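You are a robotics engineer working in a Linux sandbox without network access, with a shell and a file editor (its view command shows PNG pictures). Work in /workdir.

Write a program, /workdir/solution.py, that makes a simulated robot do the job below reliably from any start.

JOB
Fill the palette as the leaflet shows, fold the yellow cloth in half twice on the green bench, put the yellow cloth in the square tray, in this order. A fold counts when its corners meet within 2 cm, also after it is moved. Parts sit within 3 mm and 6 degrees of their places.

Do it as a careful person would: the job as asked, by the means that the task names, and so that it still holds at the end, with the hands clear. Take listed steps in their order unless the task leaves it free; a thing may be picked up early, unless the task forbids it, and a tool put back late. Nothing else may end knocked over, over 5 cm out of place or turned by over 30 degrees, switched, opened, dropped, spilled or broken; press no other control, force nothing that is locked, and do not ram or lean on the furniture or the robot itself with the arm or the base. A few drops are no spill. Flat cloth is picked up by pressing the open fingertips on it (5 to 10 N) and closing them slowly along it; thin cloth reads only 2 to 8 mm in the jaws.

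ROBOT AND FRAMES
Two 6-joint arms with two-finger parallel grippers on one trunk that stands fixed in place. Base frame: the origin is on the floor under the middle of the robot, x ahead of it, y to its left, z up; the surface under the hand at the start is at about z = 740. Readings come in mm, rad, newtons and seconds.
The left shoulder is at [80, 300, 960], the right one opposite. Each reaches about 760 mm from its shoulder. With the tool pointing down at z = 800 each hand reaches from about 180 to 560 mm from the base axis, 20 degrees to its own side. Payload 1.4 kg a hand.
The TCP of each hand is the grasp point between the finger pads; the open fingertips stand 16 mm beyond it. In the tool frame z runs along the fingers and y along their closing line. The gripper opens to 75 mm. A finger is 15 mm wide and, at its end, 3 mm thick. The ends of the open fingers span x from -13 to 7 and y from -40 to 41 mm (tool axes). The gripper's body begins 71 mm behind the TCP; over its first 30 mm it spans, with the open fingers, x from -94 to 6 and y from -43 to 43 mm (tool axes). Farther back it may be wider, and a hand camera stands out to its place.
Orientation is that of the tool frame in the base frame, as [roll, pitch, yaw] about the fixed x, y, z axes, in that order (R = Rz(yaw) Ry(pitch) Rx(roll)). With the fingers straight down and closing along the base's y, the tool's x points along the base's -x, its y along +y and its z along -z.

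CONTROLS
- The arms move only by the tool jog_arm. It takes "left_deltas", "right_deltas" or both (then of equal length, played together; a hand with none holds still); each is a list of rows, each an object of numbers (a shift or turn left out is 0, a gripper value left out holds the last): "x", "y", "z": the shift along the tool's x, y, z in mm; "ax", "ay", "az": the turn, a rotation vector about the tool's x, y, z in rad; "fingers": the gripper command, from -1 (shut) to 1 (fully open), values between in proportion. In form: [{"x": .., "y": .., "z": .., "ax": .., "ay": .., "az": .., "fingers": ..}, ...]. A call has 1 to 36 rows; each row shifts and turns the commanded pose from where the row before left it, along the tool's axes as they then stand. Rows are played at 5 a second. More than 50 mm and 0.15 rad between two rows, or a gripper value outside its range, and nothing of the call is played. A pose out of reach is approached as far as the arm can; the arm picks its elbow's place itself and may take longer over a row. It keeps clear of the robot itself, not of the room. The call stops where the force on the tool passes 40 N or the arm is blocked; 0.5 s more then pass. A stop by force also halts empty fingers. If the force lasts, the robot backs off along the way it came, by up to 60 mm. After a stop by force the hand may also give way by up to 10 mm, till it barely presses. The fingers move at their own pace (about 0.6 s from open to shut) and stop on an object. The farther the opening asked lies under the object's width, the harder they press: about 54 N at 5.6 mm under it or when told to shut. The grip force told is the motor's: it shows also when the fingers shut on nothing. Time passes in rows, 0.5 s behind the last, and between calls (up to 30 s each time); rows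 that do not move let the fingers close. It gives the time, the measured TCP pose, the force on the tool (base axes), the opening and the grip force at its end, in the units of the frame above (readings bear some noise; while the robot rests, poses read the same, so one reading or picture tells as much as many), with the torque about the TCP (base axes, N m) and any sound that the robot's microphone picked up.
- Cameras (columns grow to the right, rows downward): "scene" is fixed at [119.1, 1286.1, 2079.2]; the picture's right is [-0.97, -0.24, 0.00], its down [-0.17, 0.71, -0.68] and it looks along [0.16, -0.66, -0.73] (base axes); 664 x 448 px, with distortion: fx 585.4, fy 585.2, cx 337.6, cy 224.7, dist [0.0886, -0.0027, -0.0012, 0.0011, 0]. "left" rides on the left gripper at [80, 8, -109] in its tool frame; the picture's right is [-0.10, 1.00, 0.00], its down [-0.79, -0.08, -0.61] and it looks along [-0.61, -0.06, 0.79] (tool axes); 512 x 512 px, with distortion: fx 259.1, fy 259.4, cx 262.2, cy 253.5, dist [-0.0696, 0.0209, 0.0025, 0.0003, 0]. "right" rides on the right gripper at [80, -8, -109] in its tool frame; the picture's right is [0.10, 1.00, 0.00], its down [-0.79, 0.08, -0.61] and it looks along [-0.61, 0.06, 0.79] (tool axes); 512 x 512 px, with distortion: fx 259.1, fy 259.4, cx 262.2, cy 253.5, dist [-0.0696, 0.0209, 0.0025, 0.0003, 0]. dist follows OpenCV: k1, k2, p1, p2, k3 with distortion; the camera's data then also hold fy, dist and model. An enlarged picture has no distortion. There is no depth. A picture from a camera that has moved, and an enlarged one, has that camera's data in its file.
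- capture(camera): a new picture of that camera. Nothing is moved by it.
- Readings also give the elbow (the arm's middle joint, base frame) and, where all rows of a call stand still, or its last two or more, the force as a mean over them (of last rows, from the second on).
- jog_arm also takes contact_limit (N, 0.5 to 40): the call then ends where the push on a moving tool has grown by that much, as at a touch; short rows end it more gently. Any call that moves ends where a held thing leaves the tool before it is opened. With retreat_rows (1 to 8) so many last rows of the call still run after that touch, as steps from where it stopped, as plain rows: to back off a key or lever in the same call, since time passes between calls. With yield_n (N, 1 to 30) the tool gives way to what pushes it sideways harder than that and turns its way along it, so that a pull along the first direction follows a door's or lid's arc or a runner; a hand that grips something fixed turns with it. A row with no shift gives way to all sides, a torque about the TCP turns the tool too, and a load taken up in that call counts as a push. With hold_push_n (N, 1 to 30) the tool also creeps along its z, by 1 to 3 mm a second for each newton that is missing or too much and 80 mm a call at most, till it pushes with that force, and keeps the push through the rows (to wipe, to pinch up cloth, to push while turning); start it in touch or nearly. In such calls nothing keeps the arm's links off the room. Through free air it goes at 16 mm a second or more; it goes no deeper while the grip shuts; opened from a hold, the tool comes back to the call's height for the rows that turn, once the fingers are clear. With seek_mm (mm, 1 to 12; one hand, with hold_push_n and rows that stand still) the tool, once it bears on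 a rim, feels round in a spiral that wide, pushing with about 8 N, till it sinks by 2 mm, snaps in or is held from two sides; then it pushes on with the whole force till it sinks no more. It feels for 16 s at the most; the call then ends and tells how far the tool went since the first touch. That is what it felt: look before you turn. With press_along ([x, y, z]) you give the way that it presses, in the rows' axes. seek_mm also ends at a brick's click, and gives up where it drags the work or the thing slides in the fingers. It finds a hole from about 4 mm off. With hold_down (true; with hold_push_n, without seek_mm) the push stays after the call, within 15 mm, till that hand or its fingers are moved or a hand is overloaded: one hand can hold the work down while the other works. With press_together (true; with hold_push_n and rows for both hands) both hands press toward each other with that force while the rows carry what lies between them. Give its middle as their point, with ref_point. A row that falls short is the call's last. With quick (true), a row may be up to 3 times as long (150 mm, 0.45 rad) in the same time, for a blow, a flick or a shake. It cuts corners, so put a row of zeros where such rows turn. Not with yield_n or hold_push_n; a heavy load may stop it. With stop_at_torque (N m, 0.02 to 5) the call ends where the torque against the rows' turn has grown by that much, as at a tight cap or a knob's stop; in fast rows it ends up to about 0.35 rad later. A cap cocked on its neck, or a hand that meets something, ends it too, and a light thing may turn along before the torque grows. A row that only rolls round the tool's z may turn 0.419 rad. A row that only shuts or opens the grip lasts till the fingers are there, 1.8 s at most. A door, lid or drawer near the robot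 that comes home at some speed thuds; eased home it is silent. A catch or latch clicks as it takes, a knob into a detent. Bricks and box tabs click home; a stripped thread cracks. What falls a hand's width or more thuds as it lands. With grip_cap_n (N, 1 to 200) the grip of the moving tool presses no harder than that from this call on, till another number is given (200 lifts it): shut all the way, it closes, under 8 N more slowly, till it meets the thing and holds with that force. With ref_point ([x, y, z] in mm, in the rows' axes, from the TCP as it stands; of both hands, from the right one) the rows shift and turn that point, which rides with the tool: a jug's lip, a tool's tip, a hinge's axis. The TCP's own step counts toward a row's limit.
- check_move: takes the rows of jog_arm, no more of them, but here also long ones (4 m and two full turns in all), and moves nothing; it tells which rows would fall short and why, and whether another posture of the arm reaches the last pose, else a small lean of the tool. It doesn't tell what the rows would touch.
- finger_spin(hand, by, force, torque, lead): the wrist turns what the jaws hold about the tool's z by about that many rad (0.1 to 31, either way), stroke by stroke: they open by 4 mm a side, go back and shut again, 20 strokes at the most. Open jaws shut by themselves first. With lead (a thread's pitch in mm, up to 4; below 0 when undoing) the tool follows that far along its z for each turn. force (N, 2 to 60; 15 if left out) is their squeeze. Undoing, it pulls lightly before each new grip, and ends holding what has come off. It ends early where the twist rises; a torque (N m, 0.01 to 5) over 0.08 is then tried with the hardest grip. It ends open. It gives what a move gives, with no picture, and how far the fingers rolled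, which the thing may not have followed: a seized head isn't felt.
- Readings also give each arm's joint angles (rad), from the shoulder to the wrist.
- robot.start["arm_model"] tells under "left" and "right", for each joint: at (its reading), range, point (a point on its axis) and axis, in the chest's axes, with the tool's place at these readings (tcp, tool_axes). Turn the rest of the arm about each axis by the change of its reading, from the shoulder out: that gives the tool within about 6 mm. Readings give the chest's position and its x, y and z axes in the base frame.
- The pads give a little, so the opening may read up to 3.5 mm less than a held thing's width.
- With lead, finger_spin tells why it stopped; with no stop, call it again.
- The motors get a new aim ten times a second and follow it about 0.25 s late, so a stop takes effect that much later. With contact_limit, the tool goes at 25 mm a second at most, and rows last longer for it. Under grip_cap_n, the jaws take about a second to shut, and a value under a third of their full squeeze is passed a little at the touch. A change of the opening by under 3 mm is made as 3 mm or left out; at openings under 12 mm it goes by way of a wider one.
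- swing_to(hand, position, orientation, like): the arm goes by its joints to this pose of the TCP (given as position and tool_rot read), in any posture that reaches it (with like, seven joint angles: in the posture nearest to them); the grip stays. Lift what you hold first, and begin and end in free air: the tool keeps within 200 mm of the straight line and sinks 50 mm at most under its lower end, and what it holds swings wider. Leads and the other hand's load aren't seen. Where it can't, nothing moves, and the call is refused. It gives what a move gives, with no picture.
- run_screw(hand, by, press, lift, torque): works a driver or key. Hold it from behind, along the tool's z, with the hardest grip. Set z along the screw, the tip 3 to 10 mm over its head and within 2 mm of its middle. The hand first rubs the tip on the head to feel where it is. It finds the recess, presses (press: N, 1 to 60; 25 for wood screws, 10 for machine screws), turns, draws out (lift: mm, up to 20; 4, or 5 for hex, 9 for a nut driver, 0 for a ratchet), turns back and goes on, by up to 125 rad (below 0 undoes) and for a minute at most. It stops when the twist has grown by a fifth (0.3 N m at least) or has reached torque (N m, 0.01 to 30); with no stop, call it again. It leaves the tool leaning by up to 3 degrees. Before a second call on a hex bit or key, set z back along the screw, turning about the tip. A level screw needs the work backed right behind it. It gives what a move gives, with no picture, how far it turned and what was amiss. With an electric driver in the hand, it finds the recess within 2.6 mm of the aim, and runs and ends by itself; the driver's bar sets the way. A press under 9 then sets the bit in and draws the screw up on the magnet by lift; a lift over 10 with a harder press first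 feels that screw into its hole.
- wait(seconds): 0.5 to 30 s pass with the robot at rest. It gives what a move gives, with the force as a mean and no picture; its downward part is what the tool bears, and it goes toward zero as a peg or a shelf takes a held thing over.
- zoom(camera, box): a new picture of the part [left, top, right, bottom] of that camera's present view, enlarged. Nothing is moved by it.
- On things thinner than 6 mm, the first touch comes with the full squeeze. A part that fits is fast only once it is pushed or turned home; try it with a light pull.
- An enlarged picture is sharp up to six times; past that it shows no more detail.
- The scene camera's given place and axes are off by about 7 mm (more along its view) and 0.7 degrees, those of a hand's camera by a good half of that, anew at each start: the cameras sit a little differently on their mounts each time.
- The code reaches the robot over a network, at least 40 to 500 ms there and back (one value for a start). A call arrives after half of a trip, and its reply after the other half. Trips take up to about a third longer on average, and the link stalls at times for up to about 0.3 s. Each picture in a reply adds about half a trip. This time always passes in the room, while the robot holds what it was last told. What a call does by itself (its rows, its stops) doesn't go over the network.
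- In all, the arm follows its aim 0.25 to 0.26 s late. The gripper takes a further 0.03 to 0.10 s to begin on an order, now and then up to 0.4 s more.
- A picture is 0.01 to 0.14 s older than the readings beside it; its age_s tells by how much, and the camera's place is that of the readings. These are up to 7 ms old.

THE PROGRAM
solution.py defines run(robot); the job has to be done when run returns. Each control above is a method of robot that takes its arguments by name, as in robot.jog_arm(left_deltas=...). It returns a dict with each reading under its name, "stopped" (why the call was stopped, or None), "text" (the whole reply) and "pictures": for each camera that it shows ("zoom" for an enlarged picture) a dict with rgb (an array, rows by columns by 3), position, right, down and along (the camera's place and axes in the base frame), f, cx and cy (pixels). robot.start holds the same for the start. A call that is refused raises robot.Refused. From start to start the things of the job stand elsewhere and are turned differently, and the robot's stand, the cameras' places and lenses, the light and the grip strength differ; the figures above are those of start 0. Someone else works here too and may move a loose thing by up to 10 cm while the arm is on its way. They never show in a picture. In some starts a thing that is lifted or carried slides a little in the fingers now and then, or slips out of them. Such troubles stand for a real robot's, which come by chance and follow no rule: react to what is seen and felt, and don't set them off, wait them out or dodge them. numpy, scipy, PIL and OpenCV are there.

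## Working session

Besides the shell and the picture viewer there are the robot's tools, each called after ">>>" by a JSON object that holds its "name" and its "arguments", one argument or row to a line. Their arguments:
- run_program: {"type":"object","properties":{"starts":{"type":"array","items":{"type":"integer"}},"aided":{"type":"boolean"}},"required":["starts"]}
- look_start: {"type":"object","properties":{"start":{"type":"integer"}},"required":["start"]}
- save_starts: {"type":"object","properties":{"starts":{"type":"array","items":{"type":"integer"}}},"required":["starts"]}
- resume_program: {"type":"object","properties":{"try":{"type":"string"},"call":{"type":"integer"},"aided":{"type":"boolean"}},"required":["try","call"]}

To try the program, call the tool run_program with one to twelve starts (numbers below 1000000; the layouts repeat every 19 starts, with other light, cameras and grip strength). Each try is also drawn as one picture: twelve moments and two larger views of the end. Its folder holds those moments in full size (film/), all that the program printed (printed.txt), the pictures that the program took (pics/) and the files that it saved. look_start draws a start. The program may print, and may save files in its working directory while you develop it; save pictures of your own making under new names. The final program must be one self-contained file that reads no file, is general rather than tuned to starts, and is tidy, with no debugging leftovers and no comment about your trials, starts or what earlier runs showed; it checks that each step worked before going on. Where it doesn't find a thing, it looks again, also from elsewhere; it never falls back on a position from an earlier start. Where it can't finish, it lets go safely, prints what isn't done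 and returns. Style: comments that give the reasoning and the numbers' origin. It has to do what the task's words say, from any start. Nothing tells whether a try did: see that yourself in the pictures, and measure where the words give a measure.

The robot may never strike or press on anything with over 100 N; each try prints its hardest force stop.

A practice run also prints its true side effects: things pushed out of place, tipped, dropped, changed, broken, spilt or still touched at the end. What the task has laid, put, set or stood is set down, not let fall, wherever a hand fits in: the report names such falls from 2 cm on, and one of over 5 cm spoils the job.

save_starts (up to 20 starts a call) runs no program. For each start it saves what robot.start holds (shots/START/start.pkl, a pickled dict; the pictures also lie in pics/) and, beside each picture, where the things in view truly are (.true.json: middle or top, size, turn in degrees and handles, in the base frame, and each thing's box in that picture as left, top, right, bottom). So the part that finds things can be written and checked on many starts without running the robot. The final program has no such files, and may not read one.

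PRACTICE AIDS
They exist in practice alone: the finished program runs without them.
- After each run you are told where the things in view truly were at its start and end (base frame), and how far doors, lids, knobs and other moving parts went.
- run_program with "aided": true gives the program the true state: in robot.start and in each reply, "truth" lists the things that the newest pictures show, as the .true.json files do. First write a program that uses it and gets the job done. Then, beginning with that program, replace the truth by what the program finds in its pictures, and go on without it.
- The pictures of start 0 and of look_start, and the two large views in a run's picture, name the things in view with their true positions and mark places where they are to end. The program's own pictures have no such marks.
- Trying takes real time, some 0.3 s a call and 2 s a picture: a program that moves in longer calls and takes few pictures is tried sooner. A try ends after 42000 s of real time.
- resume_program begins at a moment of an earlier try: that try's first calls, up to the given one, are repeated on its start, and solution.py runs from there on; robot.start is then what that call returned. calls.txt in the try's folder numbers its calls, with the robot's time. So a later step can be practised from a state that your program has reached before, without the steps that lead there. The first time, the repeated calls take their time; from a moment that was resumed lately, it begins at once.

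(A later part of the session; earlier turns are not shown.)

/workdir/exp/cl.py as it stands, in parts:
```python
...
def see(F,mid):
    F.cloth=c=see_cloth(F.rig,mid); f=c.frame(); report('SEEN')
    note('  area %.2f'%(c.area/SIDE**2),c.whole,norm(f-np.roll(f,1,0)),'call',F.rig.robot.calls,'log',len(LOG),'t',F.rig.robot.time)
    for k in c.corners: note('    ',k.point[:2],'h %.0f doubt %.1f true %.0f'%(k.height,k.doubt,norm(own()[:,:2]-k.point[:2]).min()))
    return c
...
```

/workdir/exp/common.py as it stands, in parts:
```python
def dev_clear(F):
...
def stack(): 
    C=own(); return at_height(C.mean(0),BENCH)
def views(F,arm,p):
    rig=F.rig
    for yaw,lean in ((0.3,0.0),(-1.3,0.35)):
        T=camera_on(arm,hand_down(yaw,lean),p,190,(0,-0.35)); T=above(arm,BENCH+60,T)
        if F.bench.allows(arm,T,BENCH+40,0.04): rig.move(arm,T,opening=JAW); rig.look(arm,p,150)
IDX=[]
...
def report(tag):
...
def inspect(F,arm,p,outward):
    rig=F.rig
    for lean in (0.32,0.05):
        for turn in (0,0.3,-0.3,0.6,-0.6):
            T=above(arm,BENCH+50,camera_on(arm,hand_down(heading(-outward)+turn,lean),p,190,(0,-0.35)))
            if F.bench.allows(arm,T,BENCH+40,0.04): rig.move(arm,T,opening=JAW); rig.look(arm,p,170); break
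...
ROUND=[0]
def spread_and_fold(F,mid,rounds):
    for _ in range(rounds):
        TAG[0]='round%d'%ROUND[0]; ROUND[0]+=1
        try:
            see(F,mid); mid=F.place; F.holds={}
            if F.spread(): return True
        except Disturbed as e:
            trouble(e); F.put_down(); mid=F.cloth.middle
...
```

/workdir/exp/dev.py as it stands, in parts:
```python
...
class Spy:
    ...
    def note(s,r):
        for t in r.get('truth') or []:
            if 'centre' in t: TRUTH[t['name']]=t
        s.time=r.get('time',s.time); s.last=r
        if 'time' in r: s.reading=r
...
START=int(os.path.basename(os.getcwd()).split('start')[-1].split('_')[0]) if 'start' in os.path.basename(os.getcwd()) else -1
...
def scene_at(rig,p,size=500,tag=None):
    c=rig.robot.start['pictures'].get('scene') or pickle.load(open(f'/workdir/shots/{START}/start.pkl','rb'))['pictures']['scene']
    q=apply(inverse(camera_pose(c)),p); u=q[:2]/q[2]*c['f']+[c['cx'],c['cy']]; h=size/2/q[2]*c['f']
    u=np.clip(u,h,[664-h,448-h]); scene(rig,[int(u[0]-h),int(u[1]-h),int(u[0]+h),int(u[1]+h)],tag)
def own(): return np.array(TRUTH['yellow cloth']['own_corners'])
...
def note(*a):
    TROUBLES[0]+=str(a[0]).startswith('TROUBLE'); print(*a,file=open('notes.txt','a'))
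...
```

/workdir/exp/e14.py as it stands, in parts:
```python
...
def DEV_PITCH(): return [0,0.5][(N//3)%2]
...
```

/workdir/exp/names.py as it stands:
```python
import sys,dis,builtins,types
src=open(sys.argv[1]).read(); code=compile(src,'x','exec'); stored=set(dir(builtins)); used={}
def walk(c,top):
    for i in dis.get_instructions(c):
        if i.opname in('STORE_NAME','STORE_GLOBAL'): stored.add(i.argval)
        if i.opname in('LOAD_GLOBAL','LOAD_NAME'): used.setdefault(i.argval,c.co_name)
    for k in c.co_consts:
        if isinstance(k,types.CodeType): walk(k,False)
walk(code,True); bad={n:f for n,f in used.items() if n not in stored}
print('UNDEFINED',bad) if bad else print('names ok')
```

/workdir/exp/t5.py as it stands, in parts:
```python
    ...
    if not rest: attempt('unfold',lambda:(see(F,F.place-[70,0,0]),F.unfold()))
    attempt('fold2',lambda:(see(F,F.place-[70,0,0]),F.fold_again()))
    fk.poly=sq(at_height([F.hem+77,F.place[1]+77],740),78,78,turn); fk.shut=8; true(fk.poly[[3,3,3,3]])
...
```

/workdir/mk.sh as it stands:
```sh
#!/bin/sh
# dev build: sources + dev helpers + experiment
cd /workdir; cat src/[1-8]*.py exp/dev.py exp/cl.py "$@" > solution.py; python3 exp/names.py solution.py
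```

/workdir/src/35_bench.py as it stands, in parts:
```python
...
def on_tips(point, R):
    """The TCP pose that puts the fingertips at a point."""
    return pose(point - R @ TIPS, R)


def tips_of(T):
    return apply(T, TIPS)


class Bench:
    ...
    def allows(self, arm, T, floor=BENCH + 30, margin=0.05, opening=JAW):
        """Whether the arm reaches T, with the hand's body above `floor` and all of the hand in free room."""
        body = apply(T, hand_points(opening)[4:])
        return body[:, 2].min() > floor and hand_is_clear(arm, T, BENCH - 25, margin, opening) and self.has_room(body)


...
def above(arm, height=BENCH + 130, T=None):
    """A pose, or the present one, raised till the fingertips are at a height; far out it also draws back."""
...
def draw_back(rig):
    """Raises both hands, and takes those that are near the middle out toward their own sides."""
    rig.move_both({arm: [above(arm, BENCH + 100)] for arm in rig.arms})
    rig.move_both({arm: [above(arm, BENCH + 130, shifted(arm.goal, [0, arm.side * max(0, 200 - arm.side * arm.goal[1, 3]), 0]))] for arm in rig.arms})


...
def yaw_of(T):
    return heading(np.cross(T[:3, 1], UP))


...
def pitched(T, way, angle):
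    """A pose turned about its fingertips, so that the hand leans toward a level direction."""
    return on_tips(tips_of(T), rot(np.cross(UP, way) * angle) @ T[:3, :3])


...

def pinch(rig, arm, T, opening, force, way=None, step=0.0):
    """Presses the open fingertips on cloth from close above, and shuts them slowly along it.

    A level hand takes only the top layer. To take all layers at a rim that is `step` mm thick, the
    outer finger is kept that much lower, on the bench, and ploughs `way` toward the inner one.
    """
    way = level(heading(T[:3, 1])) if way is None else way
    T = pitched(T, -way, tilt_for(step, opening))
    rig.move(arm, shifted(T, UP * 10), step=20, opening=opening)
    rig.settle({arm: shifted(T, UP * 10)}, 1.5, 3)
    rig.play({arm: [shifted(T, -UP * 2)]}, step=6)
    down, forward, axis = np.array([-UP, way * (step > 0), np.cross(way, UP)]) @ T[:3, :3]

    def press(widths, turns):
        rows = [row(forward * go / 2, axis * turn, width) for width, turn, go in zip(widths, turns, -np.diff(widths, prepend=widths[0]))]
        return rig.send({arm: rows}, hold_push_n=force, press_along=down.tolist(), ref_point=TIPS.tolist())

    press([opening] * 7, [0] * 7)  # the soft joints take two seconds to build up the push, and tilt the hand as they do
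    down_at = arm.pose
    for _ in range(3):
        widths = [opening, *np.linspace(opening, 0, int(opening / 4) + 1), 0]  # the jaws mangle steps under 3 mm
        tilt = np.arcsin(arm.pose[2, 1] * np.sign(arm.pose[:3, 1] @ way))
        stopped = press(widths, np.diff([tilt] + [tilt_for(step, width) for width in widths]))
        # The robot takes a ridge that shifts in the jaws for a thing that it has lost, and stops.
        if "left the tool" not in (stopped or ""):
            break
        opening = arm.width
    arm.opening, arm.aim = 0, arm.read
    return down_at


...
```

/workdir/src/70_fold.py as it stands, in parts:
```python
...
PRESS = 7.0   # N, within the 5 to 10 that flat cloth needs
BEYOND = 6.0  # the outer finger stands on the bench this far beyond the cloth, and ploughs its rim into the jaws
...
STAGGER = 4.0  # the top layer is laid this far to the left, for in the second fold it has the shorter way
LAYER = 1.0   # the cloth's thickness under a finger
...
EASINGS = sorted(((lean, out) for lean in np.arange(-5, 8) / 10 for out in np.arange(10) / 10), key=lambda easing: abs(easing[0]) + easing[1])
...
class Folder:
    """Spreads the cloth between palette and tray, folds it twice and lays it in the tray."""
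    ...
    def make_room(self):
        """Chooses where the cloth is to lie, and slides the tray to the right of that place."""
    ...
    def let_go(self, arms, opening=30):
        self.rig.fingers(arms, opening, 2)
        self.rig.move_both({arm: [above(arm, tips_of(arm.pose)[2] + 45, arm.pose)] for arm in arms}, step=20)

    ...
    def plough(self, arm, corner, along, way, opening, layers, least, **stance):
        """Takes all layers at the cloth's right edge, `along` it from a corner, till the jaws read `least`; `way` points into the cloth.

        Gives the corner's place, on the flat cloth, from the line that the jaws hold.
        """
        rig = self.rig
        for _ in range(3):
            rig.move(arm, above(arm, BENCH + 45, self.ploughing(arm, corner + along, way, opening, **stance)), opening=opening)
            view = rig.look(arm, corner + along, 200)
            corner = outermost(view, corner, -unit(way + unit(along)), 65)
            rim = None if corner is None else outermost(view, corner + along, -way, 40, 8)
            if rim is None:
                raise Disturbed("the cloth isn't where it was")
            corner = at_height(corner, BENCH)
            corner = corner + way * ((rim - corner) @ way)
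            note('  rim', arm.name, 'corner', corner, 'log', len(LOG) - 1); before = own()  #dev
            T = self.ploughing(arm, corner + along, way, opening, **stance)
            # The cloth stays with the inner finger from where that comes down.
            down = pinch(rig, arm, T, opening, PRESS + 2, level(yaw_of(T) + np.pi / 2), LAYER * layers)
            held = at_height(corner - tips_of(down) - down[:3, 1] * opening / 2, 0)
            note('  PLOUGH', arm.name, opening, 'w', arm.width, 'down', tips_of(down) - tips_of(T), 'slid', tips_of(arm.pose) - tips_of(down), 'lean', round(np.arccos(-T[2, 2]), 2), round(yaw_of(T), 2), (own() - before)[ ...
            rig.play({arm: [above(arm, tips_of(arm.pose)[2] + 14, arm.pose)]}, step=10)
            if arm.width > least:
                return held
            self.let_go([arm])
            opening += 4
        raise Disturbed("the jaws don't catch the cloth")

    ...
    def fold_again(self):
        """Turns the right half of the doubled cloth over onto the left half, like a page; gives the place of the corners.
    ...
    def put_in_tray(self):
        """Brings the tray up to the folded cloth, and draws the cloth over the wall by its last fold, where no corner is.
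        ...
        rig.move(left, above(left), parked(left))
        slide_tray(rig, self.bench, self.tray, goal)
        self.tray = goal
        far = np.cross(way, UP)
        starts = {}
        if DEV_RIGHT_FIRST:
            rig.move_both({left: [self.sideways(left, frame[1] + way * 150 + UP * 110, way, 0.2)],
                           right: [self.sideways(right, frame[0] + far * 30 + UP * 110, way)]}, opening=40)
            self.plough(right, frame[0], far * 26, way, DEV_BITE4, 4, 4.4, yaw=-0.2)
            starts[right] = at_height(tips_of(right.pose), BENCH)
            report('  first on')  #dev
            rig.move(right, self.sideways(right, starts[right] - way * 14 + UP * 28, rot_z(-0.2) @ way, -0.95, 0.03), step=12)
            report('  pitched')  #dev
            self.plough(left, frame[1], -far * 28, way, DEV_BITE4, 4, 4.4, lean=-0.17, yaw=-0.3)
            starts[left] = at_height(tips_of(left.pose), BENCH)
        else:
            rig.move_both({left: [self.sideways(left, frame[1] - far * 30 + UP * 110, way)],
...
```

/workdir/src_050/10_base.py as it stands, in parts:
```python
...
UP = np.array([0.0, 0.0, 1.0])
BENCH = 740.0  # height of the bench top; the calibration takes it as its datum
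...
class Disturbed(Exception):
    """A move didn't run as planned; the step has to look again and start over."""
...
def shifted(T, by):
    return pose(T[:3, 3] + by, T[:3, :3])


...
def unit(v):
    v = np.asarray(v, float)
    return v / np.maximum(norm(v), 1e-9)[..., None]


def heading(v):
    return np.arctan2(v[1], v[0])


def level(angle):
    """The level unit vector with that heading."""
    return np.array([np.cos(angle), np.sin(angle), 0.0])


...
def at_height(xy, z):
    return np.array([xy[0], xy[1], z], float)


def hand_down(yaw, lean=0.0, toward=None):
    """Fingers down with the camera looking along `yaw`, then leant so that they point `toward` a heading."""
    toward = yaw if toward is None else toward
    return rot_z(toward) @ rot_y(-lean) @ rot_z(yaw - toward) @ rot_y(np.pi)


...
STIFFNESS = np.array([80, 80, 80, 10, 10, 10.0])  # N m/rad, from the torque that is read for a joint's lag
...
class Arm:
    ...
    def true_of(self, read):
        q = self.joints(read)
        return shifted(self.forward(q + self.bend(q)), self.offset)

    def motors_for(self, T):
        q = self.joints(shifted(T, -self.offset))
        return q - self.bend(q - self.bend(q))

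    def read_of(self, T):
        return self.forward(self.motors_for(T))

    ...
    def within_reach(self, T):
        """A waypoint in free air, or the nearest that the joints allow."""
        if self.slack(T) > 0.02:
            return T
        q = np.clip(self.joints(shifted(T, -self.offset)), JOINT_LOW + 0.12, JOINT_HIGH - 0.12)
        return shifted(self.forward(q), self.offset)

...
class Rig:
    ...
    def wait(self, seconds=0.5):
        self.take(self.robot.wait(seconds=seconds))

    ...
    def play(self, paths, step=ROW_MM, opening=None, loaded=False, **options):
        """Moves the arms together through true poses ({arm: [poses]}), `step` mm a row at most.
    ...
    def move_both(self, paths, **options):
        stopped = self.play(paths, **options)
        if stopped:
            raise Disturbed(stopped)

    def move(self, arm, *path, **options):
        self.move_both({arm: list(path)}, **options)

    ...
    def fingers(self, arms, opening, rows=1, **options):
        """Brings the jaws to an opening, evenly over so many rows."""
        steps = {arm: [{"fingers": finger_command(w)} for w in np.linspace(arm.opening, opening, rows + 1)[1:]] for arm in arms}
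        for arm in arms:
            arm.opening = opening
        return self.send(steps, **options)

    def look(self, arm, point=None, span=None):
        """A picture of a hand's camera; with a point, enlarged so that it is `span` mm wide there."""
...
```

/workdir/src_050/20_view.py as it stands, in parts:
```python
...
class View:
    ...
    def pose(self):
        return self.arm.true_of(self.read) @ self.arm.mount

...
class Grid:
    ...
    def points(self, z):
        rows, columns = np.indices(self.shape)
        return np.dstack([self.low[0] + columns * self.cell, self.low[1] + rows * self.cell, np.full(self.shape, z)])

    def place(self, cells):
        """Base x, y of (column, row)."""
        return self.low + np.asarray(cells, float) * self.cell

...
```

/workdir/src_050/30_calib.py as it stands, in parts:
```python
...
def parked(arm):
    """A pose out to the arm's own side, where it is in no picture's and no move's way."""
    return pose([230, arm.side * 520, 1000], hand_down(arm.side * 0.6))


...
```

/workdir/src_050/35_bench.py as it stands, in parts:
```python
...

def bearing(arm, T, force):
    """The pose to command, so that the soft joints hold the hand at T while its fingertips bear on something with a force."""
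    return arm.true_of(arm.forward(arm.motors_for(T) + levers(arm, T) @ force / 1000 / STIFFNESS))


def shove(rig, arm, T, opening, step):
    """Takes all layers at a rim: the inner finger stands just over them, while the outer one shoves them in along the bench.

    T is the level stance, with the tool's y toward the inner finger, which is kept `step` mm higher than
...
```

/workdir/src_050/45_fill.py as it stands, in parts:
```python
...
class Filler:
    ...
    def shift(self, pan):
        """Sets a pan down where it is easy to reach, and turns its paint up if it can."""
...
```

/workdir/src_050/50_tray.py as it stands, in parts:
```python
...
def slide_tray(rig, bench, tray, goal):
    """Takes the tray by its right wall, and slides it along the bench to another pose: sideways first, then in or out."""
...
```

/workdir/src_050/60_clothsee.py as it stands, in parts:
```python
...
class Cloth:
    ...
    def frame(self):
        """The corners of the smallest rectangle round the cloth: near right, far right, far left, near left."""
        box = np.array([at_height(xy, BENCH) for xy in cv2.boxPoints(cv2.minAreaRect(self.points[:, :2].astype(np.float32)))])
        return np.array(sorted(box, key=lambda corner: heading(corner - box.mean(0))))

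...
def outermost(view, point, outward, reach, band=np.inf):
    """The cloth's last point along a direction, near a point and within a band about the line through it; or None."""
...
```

View /workdir/v/a.png

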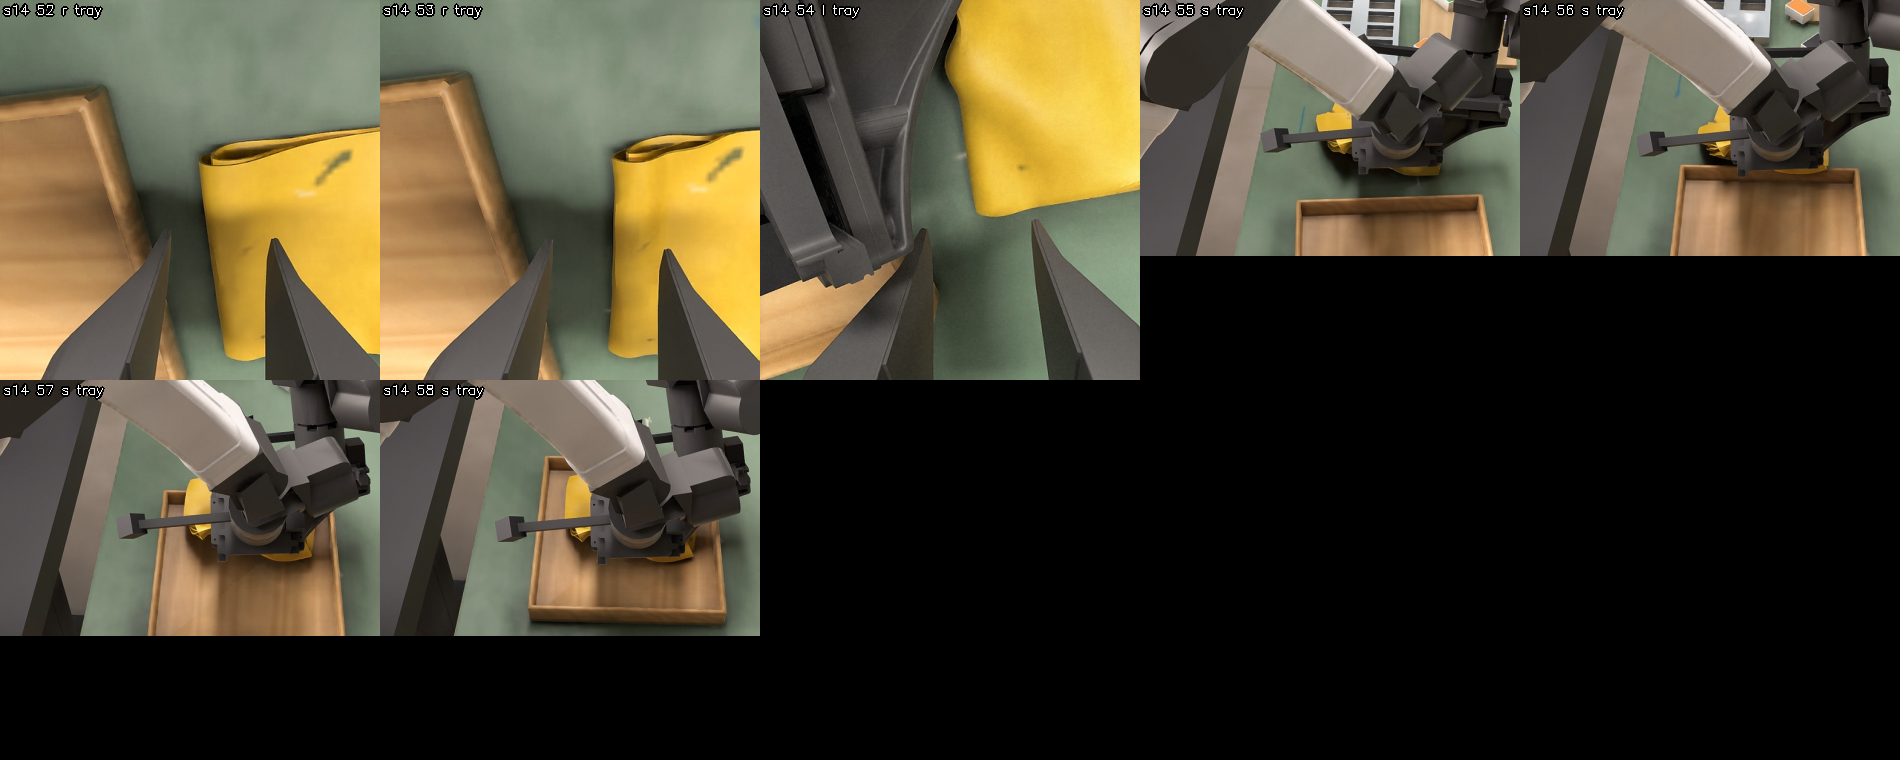

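```bash
cd /workdir && cp -r src src_051
python3 - <<'E'
s=open('src/35_bench.py').read()
s=s.replace('''def pinch(rig, arm, T, opening, force, way=None, step=0.0):''','''def bearing(arm, T, force):
    """The pose to command, so that the soft joints hold the hand at T while its fingertips bear on something with a force."""
    q = arm.motors_for(T)
    levers = np.array([tips_of(arm.forward(q + turn)) - tips_of(arm.forward(q)) for turn in np.eye(6) * 1e-4]) / 1e-4
    return arm.true_of(arm.forward(q + levers @ force / 1000 / STIFFNESS))


def pinch(rig, arm, T, opening, force, way=None, step=0.0, lead=None):''')
s=s.replace('''    down, forward, axis = np.array''','''    # A command that only goes down would also push the hand some 20 mm away from its shoulder.
    push = 0 * UP if lead is None else way * lead - UP * force * 0.85
    if lead is not None:
        rig.play({arm: [bearing(arm, T, push)]}, step=6, loaded=True)
    down, forward, axis = np.array''')
s=s.replace("press([opening] * 7, [0] * 7)  #","press([opening] * (7 if lead is None else 4), [0] * 7)  #")
s=s.replace("    arm.opening, arm.aim = 0, arm.read\n    return down_at","    arm.opening, arm.aim = 0, arm.read_of(bearing(arm, arm.pose, push))\n    return down_at")
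open('src/35_bench.py','w').write(s)
s=open('src/70_fold.py').read()
s=s.replace("level(yaw_of(T) + np.pi / 2), LAYER * layers)","level(yaw_of(T) + np.pi / 2), LAYER * layers, DEV_LEAD)")
s=s.replace("DEV_BITE4, 4, 4.4","DEV_BITE4, 2, 2.0")
open('src/70_fold.py','w').write(s)
E
cat > exp/planD.py <<'E'
def mid_pose(F,arm,tips,far,lean,back=0.0,along=False):
    "jaws along `far` (or along the strip), leant outward by `lean` or more, and toward the robot by `back`"
    way=np.cross(UP,far)
    for more,out in EASINGS:
        if along: T=pitched(on_tips(tips,hand_down(heading(far),back+out)),way*arm.side,lean+more)
        else: T=pitched(on_tips(tips,hand_down(heading(far)-arm.side*np.pi/2,lean+more)),-far,back+out)
        if more>=0 and F.bench.allows(arm,T,BENCH+30,0.05,36): return T
    raise Disturbed('mid pose out of reach')
def end_middle(c,way,far,sign):
    P=c.points; x=P@far*sign; out=[]
    for s in (1,-1):
        half=P[(P-c.middle)@way*s>110]; xs=half@far*sign; part=half[xs>xs.max()-45]; y=part@way*s
        rows=np.round(part@far/4); out.append(s*np.median([y[rows==r].max() for r in np.unique(rows)]))
    y=np.mean(out); band=P[abs(P@way-y)<10]
    return at_height(way*y+far*sign*(band@far*sign).max(),BENCH)
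def rim_plough(F,arm,site,into,far,opening,lean=0.0,lead=2.0):
    rig=F.rig
    for _ in range(3):
        stand=lambda p:mid_pose(F,arm,p+into*(opening/2-BEYOND),far,lean)
        rig.move(arm,above(arm,BENCH+45,stand(site)),opening=opening)
        rim=outermost(rig.look(arm,site,200),site,-into,40,8)
        if rim is None: raise Disturbed('no rim')
        note('  rim',arm.name,site,rim); site=site+into*((rim-site)@into); before=own(); T=stand(site)
        down=pinch(rig,arm,T,opening,PRESS+2,into,2*LAYER,lead)
        note('  PLOUGH',arm.name,opening,'w',arm.width,'down',tips_of(down)-tips_of(T),'slid',tips_of(arm.pose)-tips_of(down),'lean',round(np.arccos(-T[2,2]),2),(own()-before)[IDX].astype(int).tolist())
        at=at_height(tips_of(arm.pose),BENCH); rig.move(arm,above(arm,tips_of(arm.pose)[2]+12,arm.pose),step=10); note('   w',arm.width)
        if arm.width>1.5: return at
        F.let_go([arm]); opening+=4
    raise Disturbed('no catch')
def fold_middle(F,along,shift,quick,bite,drag):
    rig,c=F.rig,F.cloth; L,R=rig.arms; fr=c.frame(); way=unit(fr[2]+fr[3]-fr[0]-fr[1]); far=np.cross(way,UP)
    N_,C_=end_middle(c,way,far,-1),end_middle(c,way,far,1); note('  middles',N_,C_,'true',own().mean(0))
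    N_=N_+way*shift[0]; C_=C_+way*shift[1]
    rig.move_both({R:[above(R),mid_pose(F,R,N_+UP*110-way*20,far,0)],L:[above(L),mid_pose(F,L,C_+way*170+UP*110,far,0,0,along)]},opening=40)
    at={R:rim_plough(F,R,N_,far,far,bite)}
    room=(0.9,0.3) if along else (0.6,0.0)
    rig.move(R,mid_pose(F,R,at[R]+UP*20,far,*room),step=12); report('  leant')
    if along:
        T=mid_pose(F,L,C_-far*15,far,0,0,True); rig.move(L,above(L,BENCH+45,T),opening=44); rig.look(L,C_,200); before=own()
        down=pinch(rig,L,T,44,PRESS+2,way,0,0.0); at[L]=at_height(tips_of(L.pose),BENCH)
        note('  PINCH w',L.width,'down',tips_of(down)-tips_of(T),'slid',tips_of(L.pose)-tips_of(down),'lean',round(np.arccos(-T[2,2]),2),(own()-before)[IDX].astype(int).tolist())
    else: at[L]=rim_plough(F,L,C_,-far,far,36,0.1)
    mid=(at[L]+at[R])/2; half=(at[L]-at[R])@far/2-1; end=at_height([F.hem+82,F.place[1]-drag],BENCH); X=np.array([1.,0,0]); Y=np.array([0,1.,0])
    def poses(p,f,late):
        return {R:mid_pose(F,R,p-f*half,f,0.7 if along else 0.45+0.25*late,0.25*along),L:mid_pose(F,L,p+f*half,f,0.15*(1-late) if along else 0.3-0.2*late,0,along)}
    def go(*st,**k):
        P=[poses(*s) for s in st]; rig.move_both({a:[p[a] for p in P] for a in rig.arms},loaded=True,**k)
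    go((mid+UP*35,far,0),(mid+UP*110,far,0),step=22); report('  tent')
    go((mid+UP*190,far,0),(end+Y*(drag+140)+UP*190,X,0),step=25); rig.wait(1.0); report('  HANG'); note('   tips',[tips_of(a.pose) for a in rig.arms],L.width,R.width)
    scene_at(rig,end+Y*(drag+140)+UP*90,380); rig.look(R); rig.look(L)
    go((end+Y*(drag+80)+UP*168,X,0.1),(end+Y*(drag+20)+UP*122,X,0.4),(end+Y*(drag-35)+UP*62,X,0.7),step=35,quick=quick); report('  swung'); scene_at(rig,end+Y*100,380)
    go((end+Y*20+UP*32,X,1),(end+UP*22,X,1),step=20); report('  laid'); note('   tips',[tips_of(a.pose) for a in rig.arms],[round(np.arccos(-a.pose[2,2]),2) for a in rig.arms]); rig.look(R); rig.look(L)
    rig.fingers(rig.arms,32,2)
    rig.move_both({a:[a.within_reach(shifted(a.pose,-Y*22+UP*10)),a.within_reach(shifted(a.pose,-Y*30+UP*60))] for a in rig.arms},step=15); report('  free')
    draw_back(rig)
    return end+[-77,150,0]
E
cat > exp/e34.py <<'E'
ORDER=[19,6,9,2,10,21,25,14,28,38,44,47]; N=ORDER.index(START) if START in ORDER and 'N' not in os.environ else int(os.environ.get('N',0))
PLAN='abU'[N%3]; K=N//3
DEV_BITE=36; DEV_ALONG=32; DEV_FLAP2=2; DEV_H2=14; DEV_PITCH=0.8; DEV_PAT=4; DEV_LEAD=2.0
DEV_RIGHT_FIRST=0; DEV_SPAN=128; DEV_SHORT_R=48; DEV_RISE=12; DEV_BITE4=40
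DEV_WAY=[[(0.03,36),(0.12,52)],[(0.5,55)],[(0.85,48)],[(0.94,40),(1,26)]]
if PLAN!='U': STAGGER=0.0
def second(F):
    if PLAN=='U': return F.fold_again()
    return fold_middle(F,PLAN=='b',(8,0) if PLAN=='b' else (8,14),bool(K%2),[36,30][K//2],95)
def main(rig,pal):
    LIMIT[:]=[rig.robot.time+800,3,time.time()-T0+1500]; F=Folder(rig,pal); L,R=rig.arms; I=lambda D:np.round(D).astype(int).tolist(); now=lambda:('call',rig.robot.calls,round(time.time()-T0))
    TAG[0]='room'; F.make_room(); mid=F.bench.grid.points(BENCH)[F.bench.cloth].mean(0); dev_clear(F)
    if not spread_and_fold(F,mid,3): print('not flat'); return
    mid=at_height([F.hem+80,F.place[1]],BENCH); c=see(F,mid); D=report('FOLD1'); print(PLAN,'rounds',ROUND[0],'fold1',I(D[:2]),*now())
    if D[1]>75: return
    TAG[0]='fold2'; low=second(F); TAG[0]='stack'; D=report('FOLD2'); print('fold2',I(D[-1]),*now()); inspect(F,L,low,level(0.75*np.pi)); c=see(F,low+[75,-75,0])
    if D[-1]>60 or PLAN!='U': return
    TAG[0]='tray'; F.put_in_tray(); print('tray',I(report('TRAY')[-1]),*now())
    TAG[0]='intray'; rig.move(R,parked(R)); inspect(F,L,stack(),level(0.75*np.pi)); rig.move(L,above(L),parked(L))
    print(F.tray[:3,3],TRUTH['square tray']['centre']); slide_tray(rig,F.bench,F.tray,F.tray_home); print('home',I(report('HOME')[-1]))
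E
./mk.sh exp/common.py exp/planD.py exp/e34.py
sed -i 's/F.fold_again()))$/second(F)))/' exp/t5.py
for n in 0 1 2; do N=$n python3 exp/t5.py 044:6:49 044:9:60:0.1 2>&1 | grep -v -e room -e smooth -e intray -e home; done
```

```text
names ok
6 [439.  49. 740.] [ 337. -138.  745.] [ 371. -290.  745.] 193 -399 [451. 832. 862. 862. 862. 862.]
   fold2 ok 66 {'gap': (0, 35), 'wrist': (80, 37), 'x': (239, 23)}
   tray ok 78 {'gap': (10, 104), 'wrist': (211, 104), 'x': (192, 93)}
r 0.0  l 0.1  l 0.0 0.0  r 0.1 -0.15  
9 [439.  65. 740.] [ 394. -240.  745.] [ 371. -274.  745.] 241 -402 [451. 862. 862. 862. 862. 862.]
   fold2 ok 65 {'gap': (0, 35), 'wrist': (76, 37), 'x': (229, 23)}
   tray ok 77 {'gap': (10, 104), 'wrist': (208, 103), 'x': (200, 93)}
r 0.0  l 0.1  l 0.0 0.1  r 0.1 -0.05  
6 [439.  49. 740.] [ 337. -138.  745.] [ 371. -290.  745.] 193 -399 [451. 832. 862. 862. 862. 862.]
   fold2 Disturbed('mid pose out of reach') [('second', 2598), ('fold_middle', 2570), ('mid_pose', 2541)]
   tray ok 79 {'gap': (1, 32), 'wrist': (127, 31), 'x': (192, 66)}
r 0.0  l 0.0 0.0  r 0.1 -0.15  
9 [439.  65. 740.] [ 394. -240.  745.] [ 371. -274.  745.] 241 -402 [451. 862. 862. 862. 862. 862.]
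   fold2 Disturbed('mid pose out of reach') [('second', 2598), ('fold_middle', 2570), ('mid_pose', 2541)]
   tray ok 78 {'gap': (1, 32), 'wrist': (126, 31), 'x': (200, 66)}
r 0.0  l 0.0 0.1  r 0.1 -0.05  
6 [439.  49. 740.] [ 337. -138.  745.] [ 371. -290.  745.] 193 -399 [451. 832. 862. 862. 862. 862.]
   fold2 ok 63 {'gap': (9, 48), 'wrist': (211, 38), 'x': (202, 31)}
   tray ok 77 {'gap': (10, 104), 'wrist': (211, 104), 'x': (192, 93)}
l 0.0 0.0  r 0.2 0.0  l 0.0 0.0  r 0.1 -0.15  
9 [439.  65. 740.] [ 394. -240.  745.] [ 371. -274.  745.] 241 -402 [451. 862. 862. 862. 862. 862.]
   fold2 ok 61 {'gap': (9, 48), 'wrist': (216, 38), 'x': (192, 50)}
   tray ok 76 {'gap': (10, 104), 'wrist': (208, 103), 'x': (200, 93)}
l 0.0 0.1  r 0.2 0.1  l 0.0 0.1  r 0.1 -0.05  
```

```bash
cd /workdir && python3 - <<'E'
s=open('exp/planD.py').read()
s=s.replace("room=(0.9,0.3) if along else (0.6,0.0)","room=(0.5,0.42)")
s=s.replace("rim_plough(F,L,C_,-far,far,36,0.1)","rim_plough(F,L,C_,-far,far,36,0.3)")
s=s.replace("0.7 if along else 0.45+0.25*late,0.25*along)","0.4+0.12*late,0.42)").replace("0.3-0.2*late,0,along","0.4-0.1*late,0,along")
s=s.replace("""    for more,out in EASINGS:
        if along""","""    for more,out in sorted(((m/20,o/20) for m in range(-3,14) for o in range(-6,14)),key=lambda e:abs(e[0])+abs(e[1])+2*max(0,-e[0])):
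        if along""").replace("if more>=0 and F.bench","if F.bench")
s=s.replace("hand_down(heading(far)-arm.side*np.pi/2,lean+more)),-far,back+out)","hand_down(heading(far)-arm.side*np.pi/2,lean+more)),-far,back+out*(back>0 or tips[2]>BENCH+15))")
s=s.replace("hand_down(heading(far),back+out)),way*arm.side,lean+more)","hand_down(heading(far),back+out)),way*arm.side,lean+more*(tips[2]>BENCH+15))")
open('exp/planD.py','w').write(s)
E
./mk.sh exp/common.py exp/planD.py exp/e34.py
for n in 0 1 6; do N=$n python3 exp/t5.py 044:6:49 044:9:60:0.1 044:9:65:-0.1 2>&1 | grep -v -e room -e smooth -e intray -e home -e tray; done
```

```text
names ok
6 [439.  49. 740.] [ 337. -138.  745.] [ 371. -290.  745.] 193 -399 [451. 832. 862. 862. 862. 862.]
   fold2 ok 65 {'gap': (1, 51), 'wrist': (144, 38), 'x': (223, 28)}
r 0.0  l 0.3  l 0.0 0.0  r 0.1 -0.15  
9 [439.  65. 740.] [ 394. -240.  745.] [ 371. -274.  745.] 241 -402 [451. 862. 862. 862. 862. 862.]
   fold2 ok 64 {'gap': (2, 53), 'wrist': (139, 38), 'x': (226, 36)}
r 0.0  l 0.3  l 0.0 0.1  r 0.1 -0.05  
9 [439.  65. 740.] [ 394. -240.  745.] [ 371. -274.  745.] 241 -402 [451. 862. 862. 862. 862. 862.]
   fold2 ok 64 {'gap': (1, 51), 'wrist': (137, 37), 'x': (218, 28)}
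r 0.0  l 0.3  
6 [439.  49. 740.] [ 337. -138.  745.] [ 371. -290.  745.] 193 -399 [451. 832. 862. 862. 862. 862.]
   fold2 ok 64 {'gap': (0, 36), 'wrist': (203, 51), 'x': (222, 49)}
r 0.0  l 0.0 0.0  r 0.1 -0.15  
9 [439.  65. 740.] [ 394. -240.  745.] [ 371. -274.  745.] 241 -402 [451. 862. 862. 862. 862. 862.]
   fold2 ok 64 {'gap': (0, 33), 'wrist': (197, 51), 'x': (222, 49)}
r 0.0  l 0.0 0.1  r 0.1 -0.05  
9 [439.  65. 740.] [ 394. -240.  745.] [ 371. -274.  745.] 241 -402 [451. 862. 862. 862. 862. 862.]
   fold2 ok 64 {'gap': (0, 33), 'wrist': (201, 51), 'x': (218, 28)}
r 0.0  
6 [439.  49. 740.] [ 337. -138.  745.] [ 371. -290.  745.] 193 -399 [451. 832. 862. 862. 862. 862.]
   fold2 ok 64 {'gap': (5, 51), 'wrist': (150, 38), 'x': (217, 28)}
r 0.0  l 0.3  l 0.0 0.0  r 0.1 -0.15  
9 [439.  65. 740.] [ 394. -240.  745.] [ 371. -274.  745.] 241 -402 [451. 862. 862. 862. 862. 862.]
   fold2 ok 63 {'gap': (5, 51), 'wrist': (145, 38), 'x': (220, 36)}
r 0.0  l 0.3  l 0.0 0.1  r 0.1 -0.05  
9 [439.  65. 740.] [ 394. -240.  745.] [ 371. -274.  745.] 241 -402 [451. 862. 862. 862. 862. 862.]
   fold2 ok 63 {'gap': (3, 51), 'wrist': (143, 38), 'x': (212, 28)}
r 0.0  l 0.3  
```

```bash
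cd /workdir && cat exp/fake.py | head -60; for n in 0 1; do V=1 SHOW=14 N=$n python3 exp/t5.py 044:6:49 2>&1 | grep -v -e room -e smooth -e intray -e home | head -14; grep -e PLOUGH -e PINCH -e tips -e middles /tmp/f/099_start6/notes.txt | cut -c1-160 | head -6; done
```

```text
"kinematic stand-in for the robot, with a drawn flat cloth; catches crashes and reach problems offline"
import sys,os,pickle,numpy as np,cv2
from scipy.spatial.transform import Rotation
class Refused(Exception): pass
class Fake:
    Refused=Refused
    def __init__(s,n,G):
        s.G=G; s.start=pickle.load(open(f'/workdir/shots/{n}/start.pkl','rb')); s.t=0; s.T={}; s.w={}; s.mount={}; s.poly=None; s.shut=2.0; s.rig=None
        for a in ('left','right'):
            s.T[a]=G['pose'](s.start[a+'_position'],Rotation.from_euler('xyz',s.start[a+'_tool_rot']).as_matrix()); s.w[a]=75.
            s.mount[a]=G['inverse'](s.T[a])@G['camera_pose'](s.start['pictures'][a])
    def reply(s):
        r=dict(time=s.t,stopped=None,text='',pictures={})
        for a in s.T:
            r[a+'_position']=s.T[a][:3,3].round(1).tolist(); r[a+'_tool_rot']=Rotation.from_matrix(s.T[a][:3,:3]).as_euler('xyz').tolist(); r[a+'_gripper_width']=s.w[a]; r[a+'_ft_force']=[0,0,0]
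        return r
    def wait(s,seconds): s.t+=seconds; return s.reply()
    def jog_arm(s,left_deltas=None,right_deltas=None,**k):
        G=s.G
        if left_deltas and right_deltas: assert len(left_deltas)==len(right_deltas)
        for i in range(len(left_deltas or right_deltas)):
            if i and getattr(s,'watch',None): s.watch()
            for a,r in [(a,rows[i]) for a,rows in (('left',left_deltas),('right',right_deltas)) if rows]:
                p=[r.get(c,0) for c in 'xyz']; v=[r.get('a'+c,0) for c in 'xyz']; q=3 if k.get('quick') else 1; assert np.linalg.norm(p)<=50*q and np.linalg.norm(v)<=.15*q
                s.T[a]=s.T[a]@G['pose'](p,G['rot'](v))
                if 'fingers' in r: s.w[a]=max(s.shut,(r['fingers']+1)/2*75)
        s.t+=0.2*len(left_deltas or right_deltas)+.9; return s.reply()
    def capture(s,camera):
        G=s.G; p=dict(s.start['pictures'][camera]); 
        if camera!='scene':
            C=s.T[camera]@s.mount[camera]; p.update(position=C[:3,3],right=C[:3,0],down=C[:3,1],along=C[:3,2])
            arm=getattr(s.rig,camera); img=np.zeros((512,512,3),'u1'); img[:]=np.array([130,150,125])/arm.white_balance
            if s.poly is not None:
                P=np.vstack([np.linspace(a,b,30) for a,b in zip(s.poly,np.roll(s.poly,-1,0))]); loc=G['apply'](G['inverse'](arm.true_of(s.T[camera])@arm.mount),P)
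                cv2.fillPoly(img,[arm.lens.pixels(loc).clip(-3000,3000).round().astype('i4')],[int(x) for x in (np.array([220,180,40])/arm.white_balance).clip(0,255)])
            p['rgb']=img
        s.t+=.3; return dict(pictures={camera:p},stopped=None,text='')
    def zoom(s,camera,box):
        p=s.capture(camera)['pictures'][camera]; return dict(pictures={'zoom':p},stopped=None,text='')
6 [439.  49. 740.] [ 337. -138.  745.] [ 371. -290.  745.] 193 -399 [451. 832. 862. 862. 862. 862.]
      37 5 [(array([377.,  63., 775.]), array([ -64.,  -52., -100.])), (array([321.,  63., 775.]), array([ -32.,  -52., -100.]))]
      51 1 [(array([395., -57., 767.]), array([-56., -44., -64.])), (array([339., -57., 767.]), array([-12., -48., -68.]))]
   fold2 ok 65 {'gap': (1, 51), 'wrist': (144, 38), 'x': (223, 28)}
      95 13 [(array([412.,  83., 776.]), array([  8., -44., -68.])), (array([319.,  81., 776.]), array([-96.,  44., -68.]))]
      104 10 [(array([ 409., -142.,  781.]), array([  8., -45., -68.])), (array([ 315., -144.,  781.]), array([-80.,  45., -68.]))]
   tray ok 77 {'gap': (10, 104), 'wrist': (211, 104), 'x': (192, 93)}
r 0.0  l 0.3  l 0.0 0.0  r 0.1 -0.15  
  middles [284.  49. 740.] [440.  49. 740.] true [284.  49. 740.]
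  PLOUGH right 36 w 4 down [  5.1  -6.2 -18.1] slid [19.3 -1.   1.2] lean 0.0 [[0, 0, 0], [0, 0, 0], [0, 0, 0], [0, 0, 0]]
  PLOUGH left 36 w 4 down [-31.8  14.6 -23. ] slid [-18.   -0.4   1.1] lean 0.3 [[0, 0, 0], [0, 0, 0], [0, 0, 0], [0, 0, 0]]
   tips [array([395., 189., 930.]), array([339.1, 188.9, 929.9])] 4 4
   tips [array([394.9, -46. , 761.9]), array([339.1, -46. , 762. ])] [np.float64(0.3), np.float64(0.66)]
   tips [300.9 187.  753.9]
6 [439.  49. 740.] [ 337. -138.  745.] [ 371. -290.  745.] 193 -399 [451. 832. 862. 862. 862. 862.]
      31 5 [(array([425.,  49., 768.]), array([ 100.,  -32., -100.])), (array([320.,  50., 760.]), array([ -24.,  -52., -100.]))]
      32 1 [(array([425.,  49., 746.]), array([100., -20., -92.])), (array([320.,  50., 760.]), array([-20., -44., -68.]))]
   fold2 ok 64 {'gap': (0, 36), 'wrist': (203, 51), 'x': (222, 49)}
      94 13 [(array([412.,  83., 776.]), array([  8., -44., -68.])), (array([319.,  81., 776.]), array([-96.,  44., -68.]))]
      103 10 [(array([ 409., -142.,  781.]), array([  8., -45., -68.])), (array([ 315., -144.,  781.]), array([-80.,  45., -68.]))]
   tray ok 78 {'gap': (10, 103), 'wrist': (211, 103), 'x': (192, 92)}
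r 0.0  l 0.0 0.0  r 0.1 -0.15  
  middles [284.  49. 740.] [440.  49. 740.] true [284.  49. 740.]
  PLOUGH right 36 w 4 down [  5.1  -6.2 -18.1] slid [19.3 -1.   1.2] lean 0.0 [[0, 0, 0], [0, 0, 0], [0, 0, 0], [0, 0, 0]]
  PINCH w 4 down [ -5.5   7.4 -22. ] slid [-0.  -0.5 -0. ] lean 0.0 [[0, 0, 0], [0, 0, 0], [0, 0, 0], [0, 0, 0]]
   tips [array([418.3, 188.4, 947.4]), array([318.5, 189. , 930. ])] 4 4
   tips [array([420.3, -51.4, 786.4]), array([318.4, -46. , 762. ])] [np.float64(0.07), np.float64(0.66)]
   tips [300.9 187.  754. ]
```

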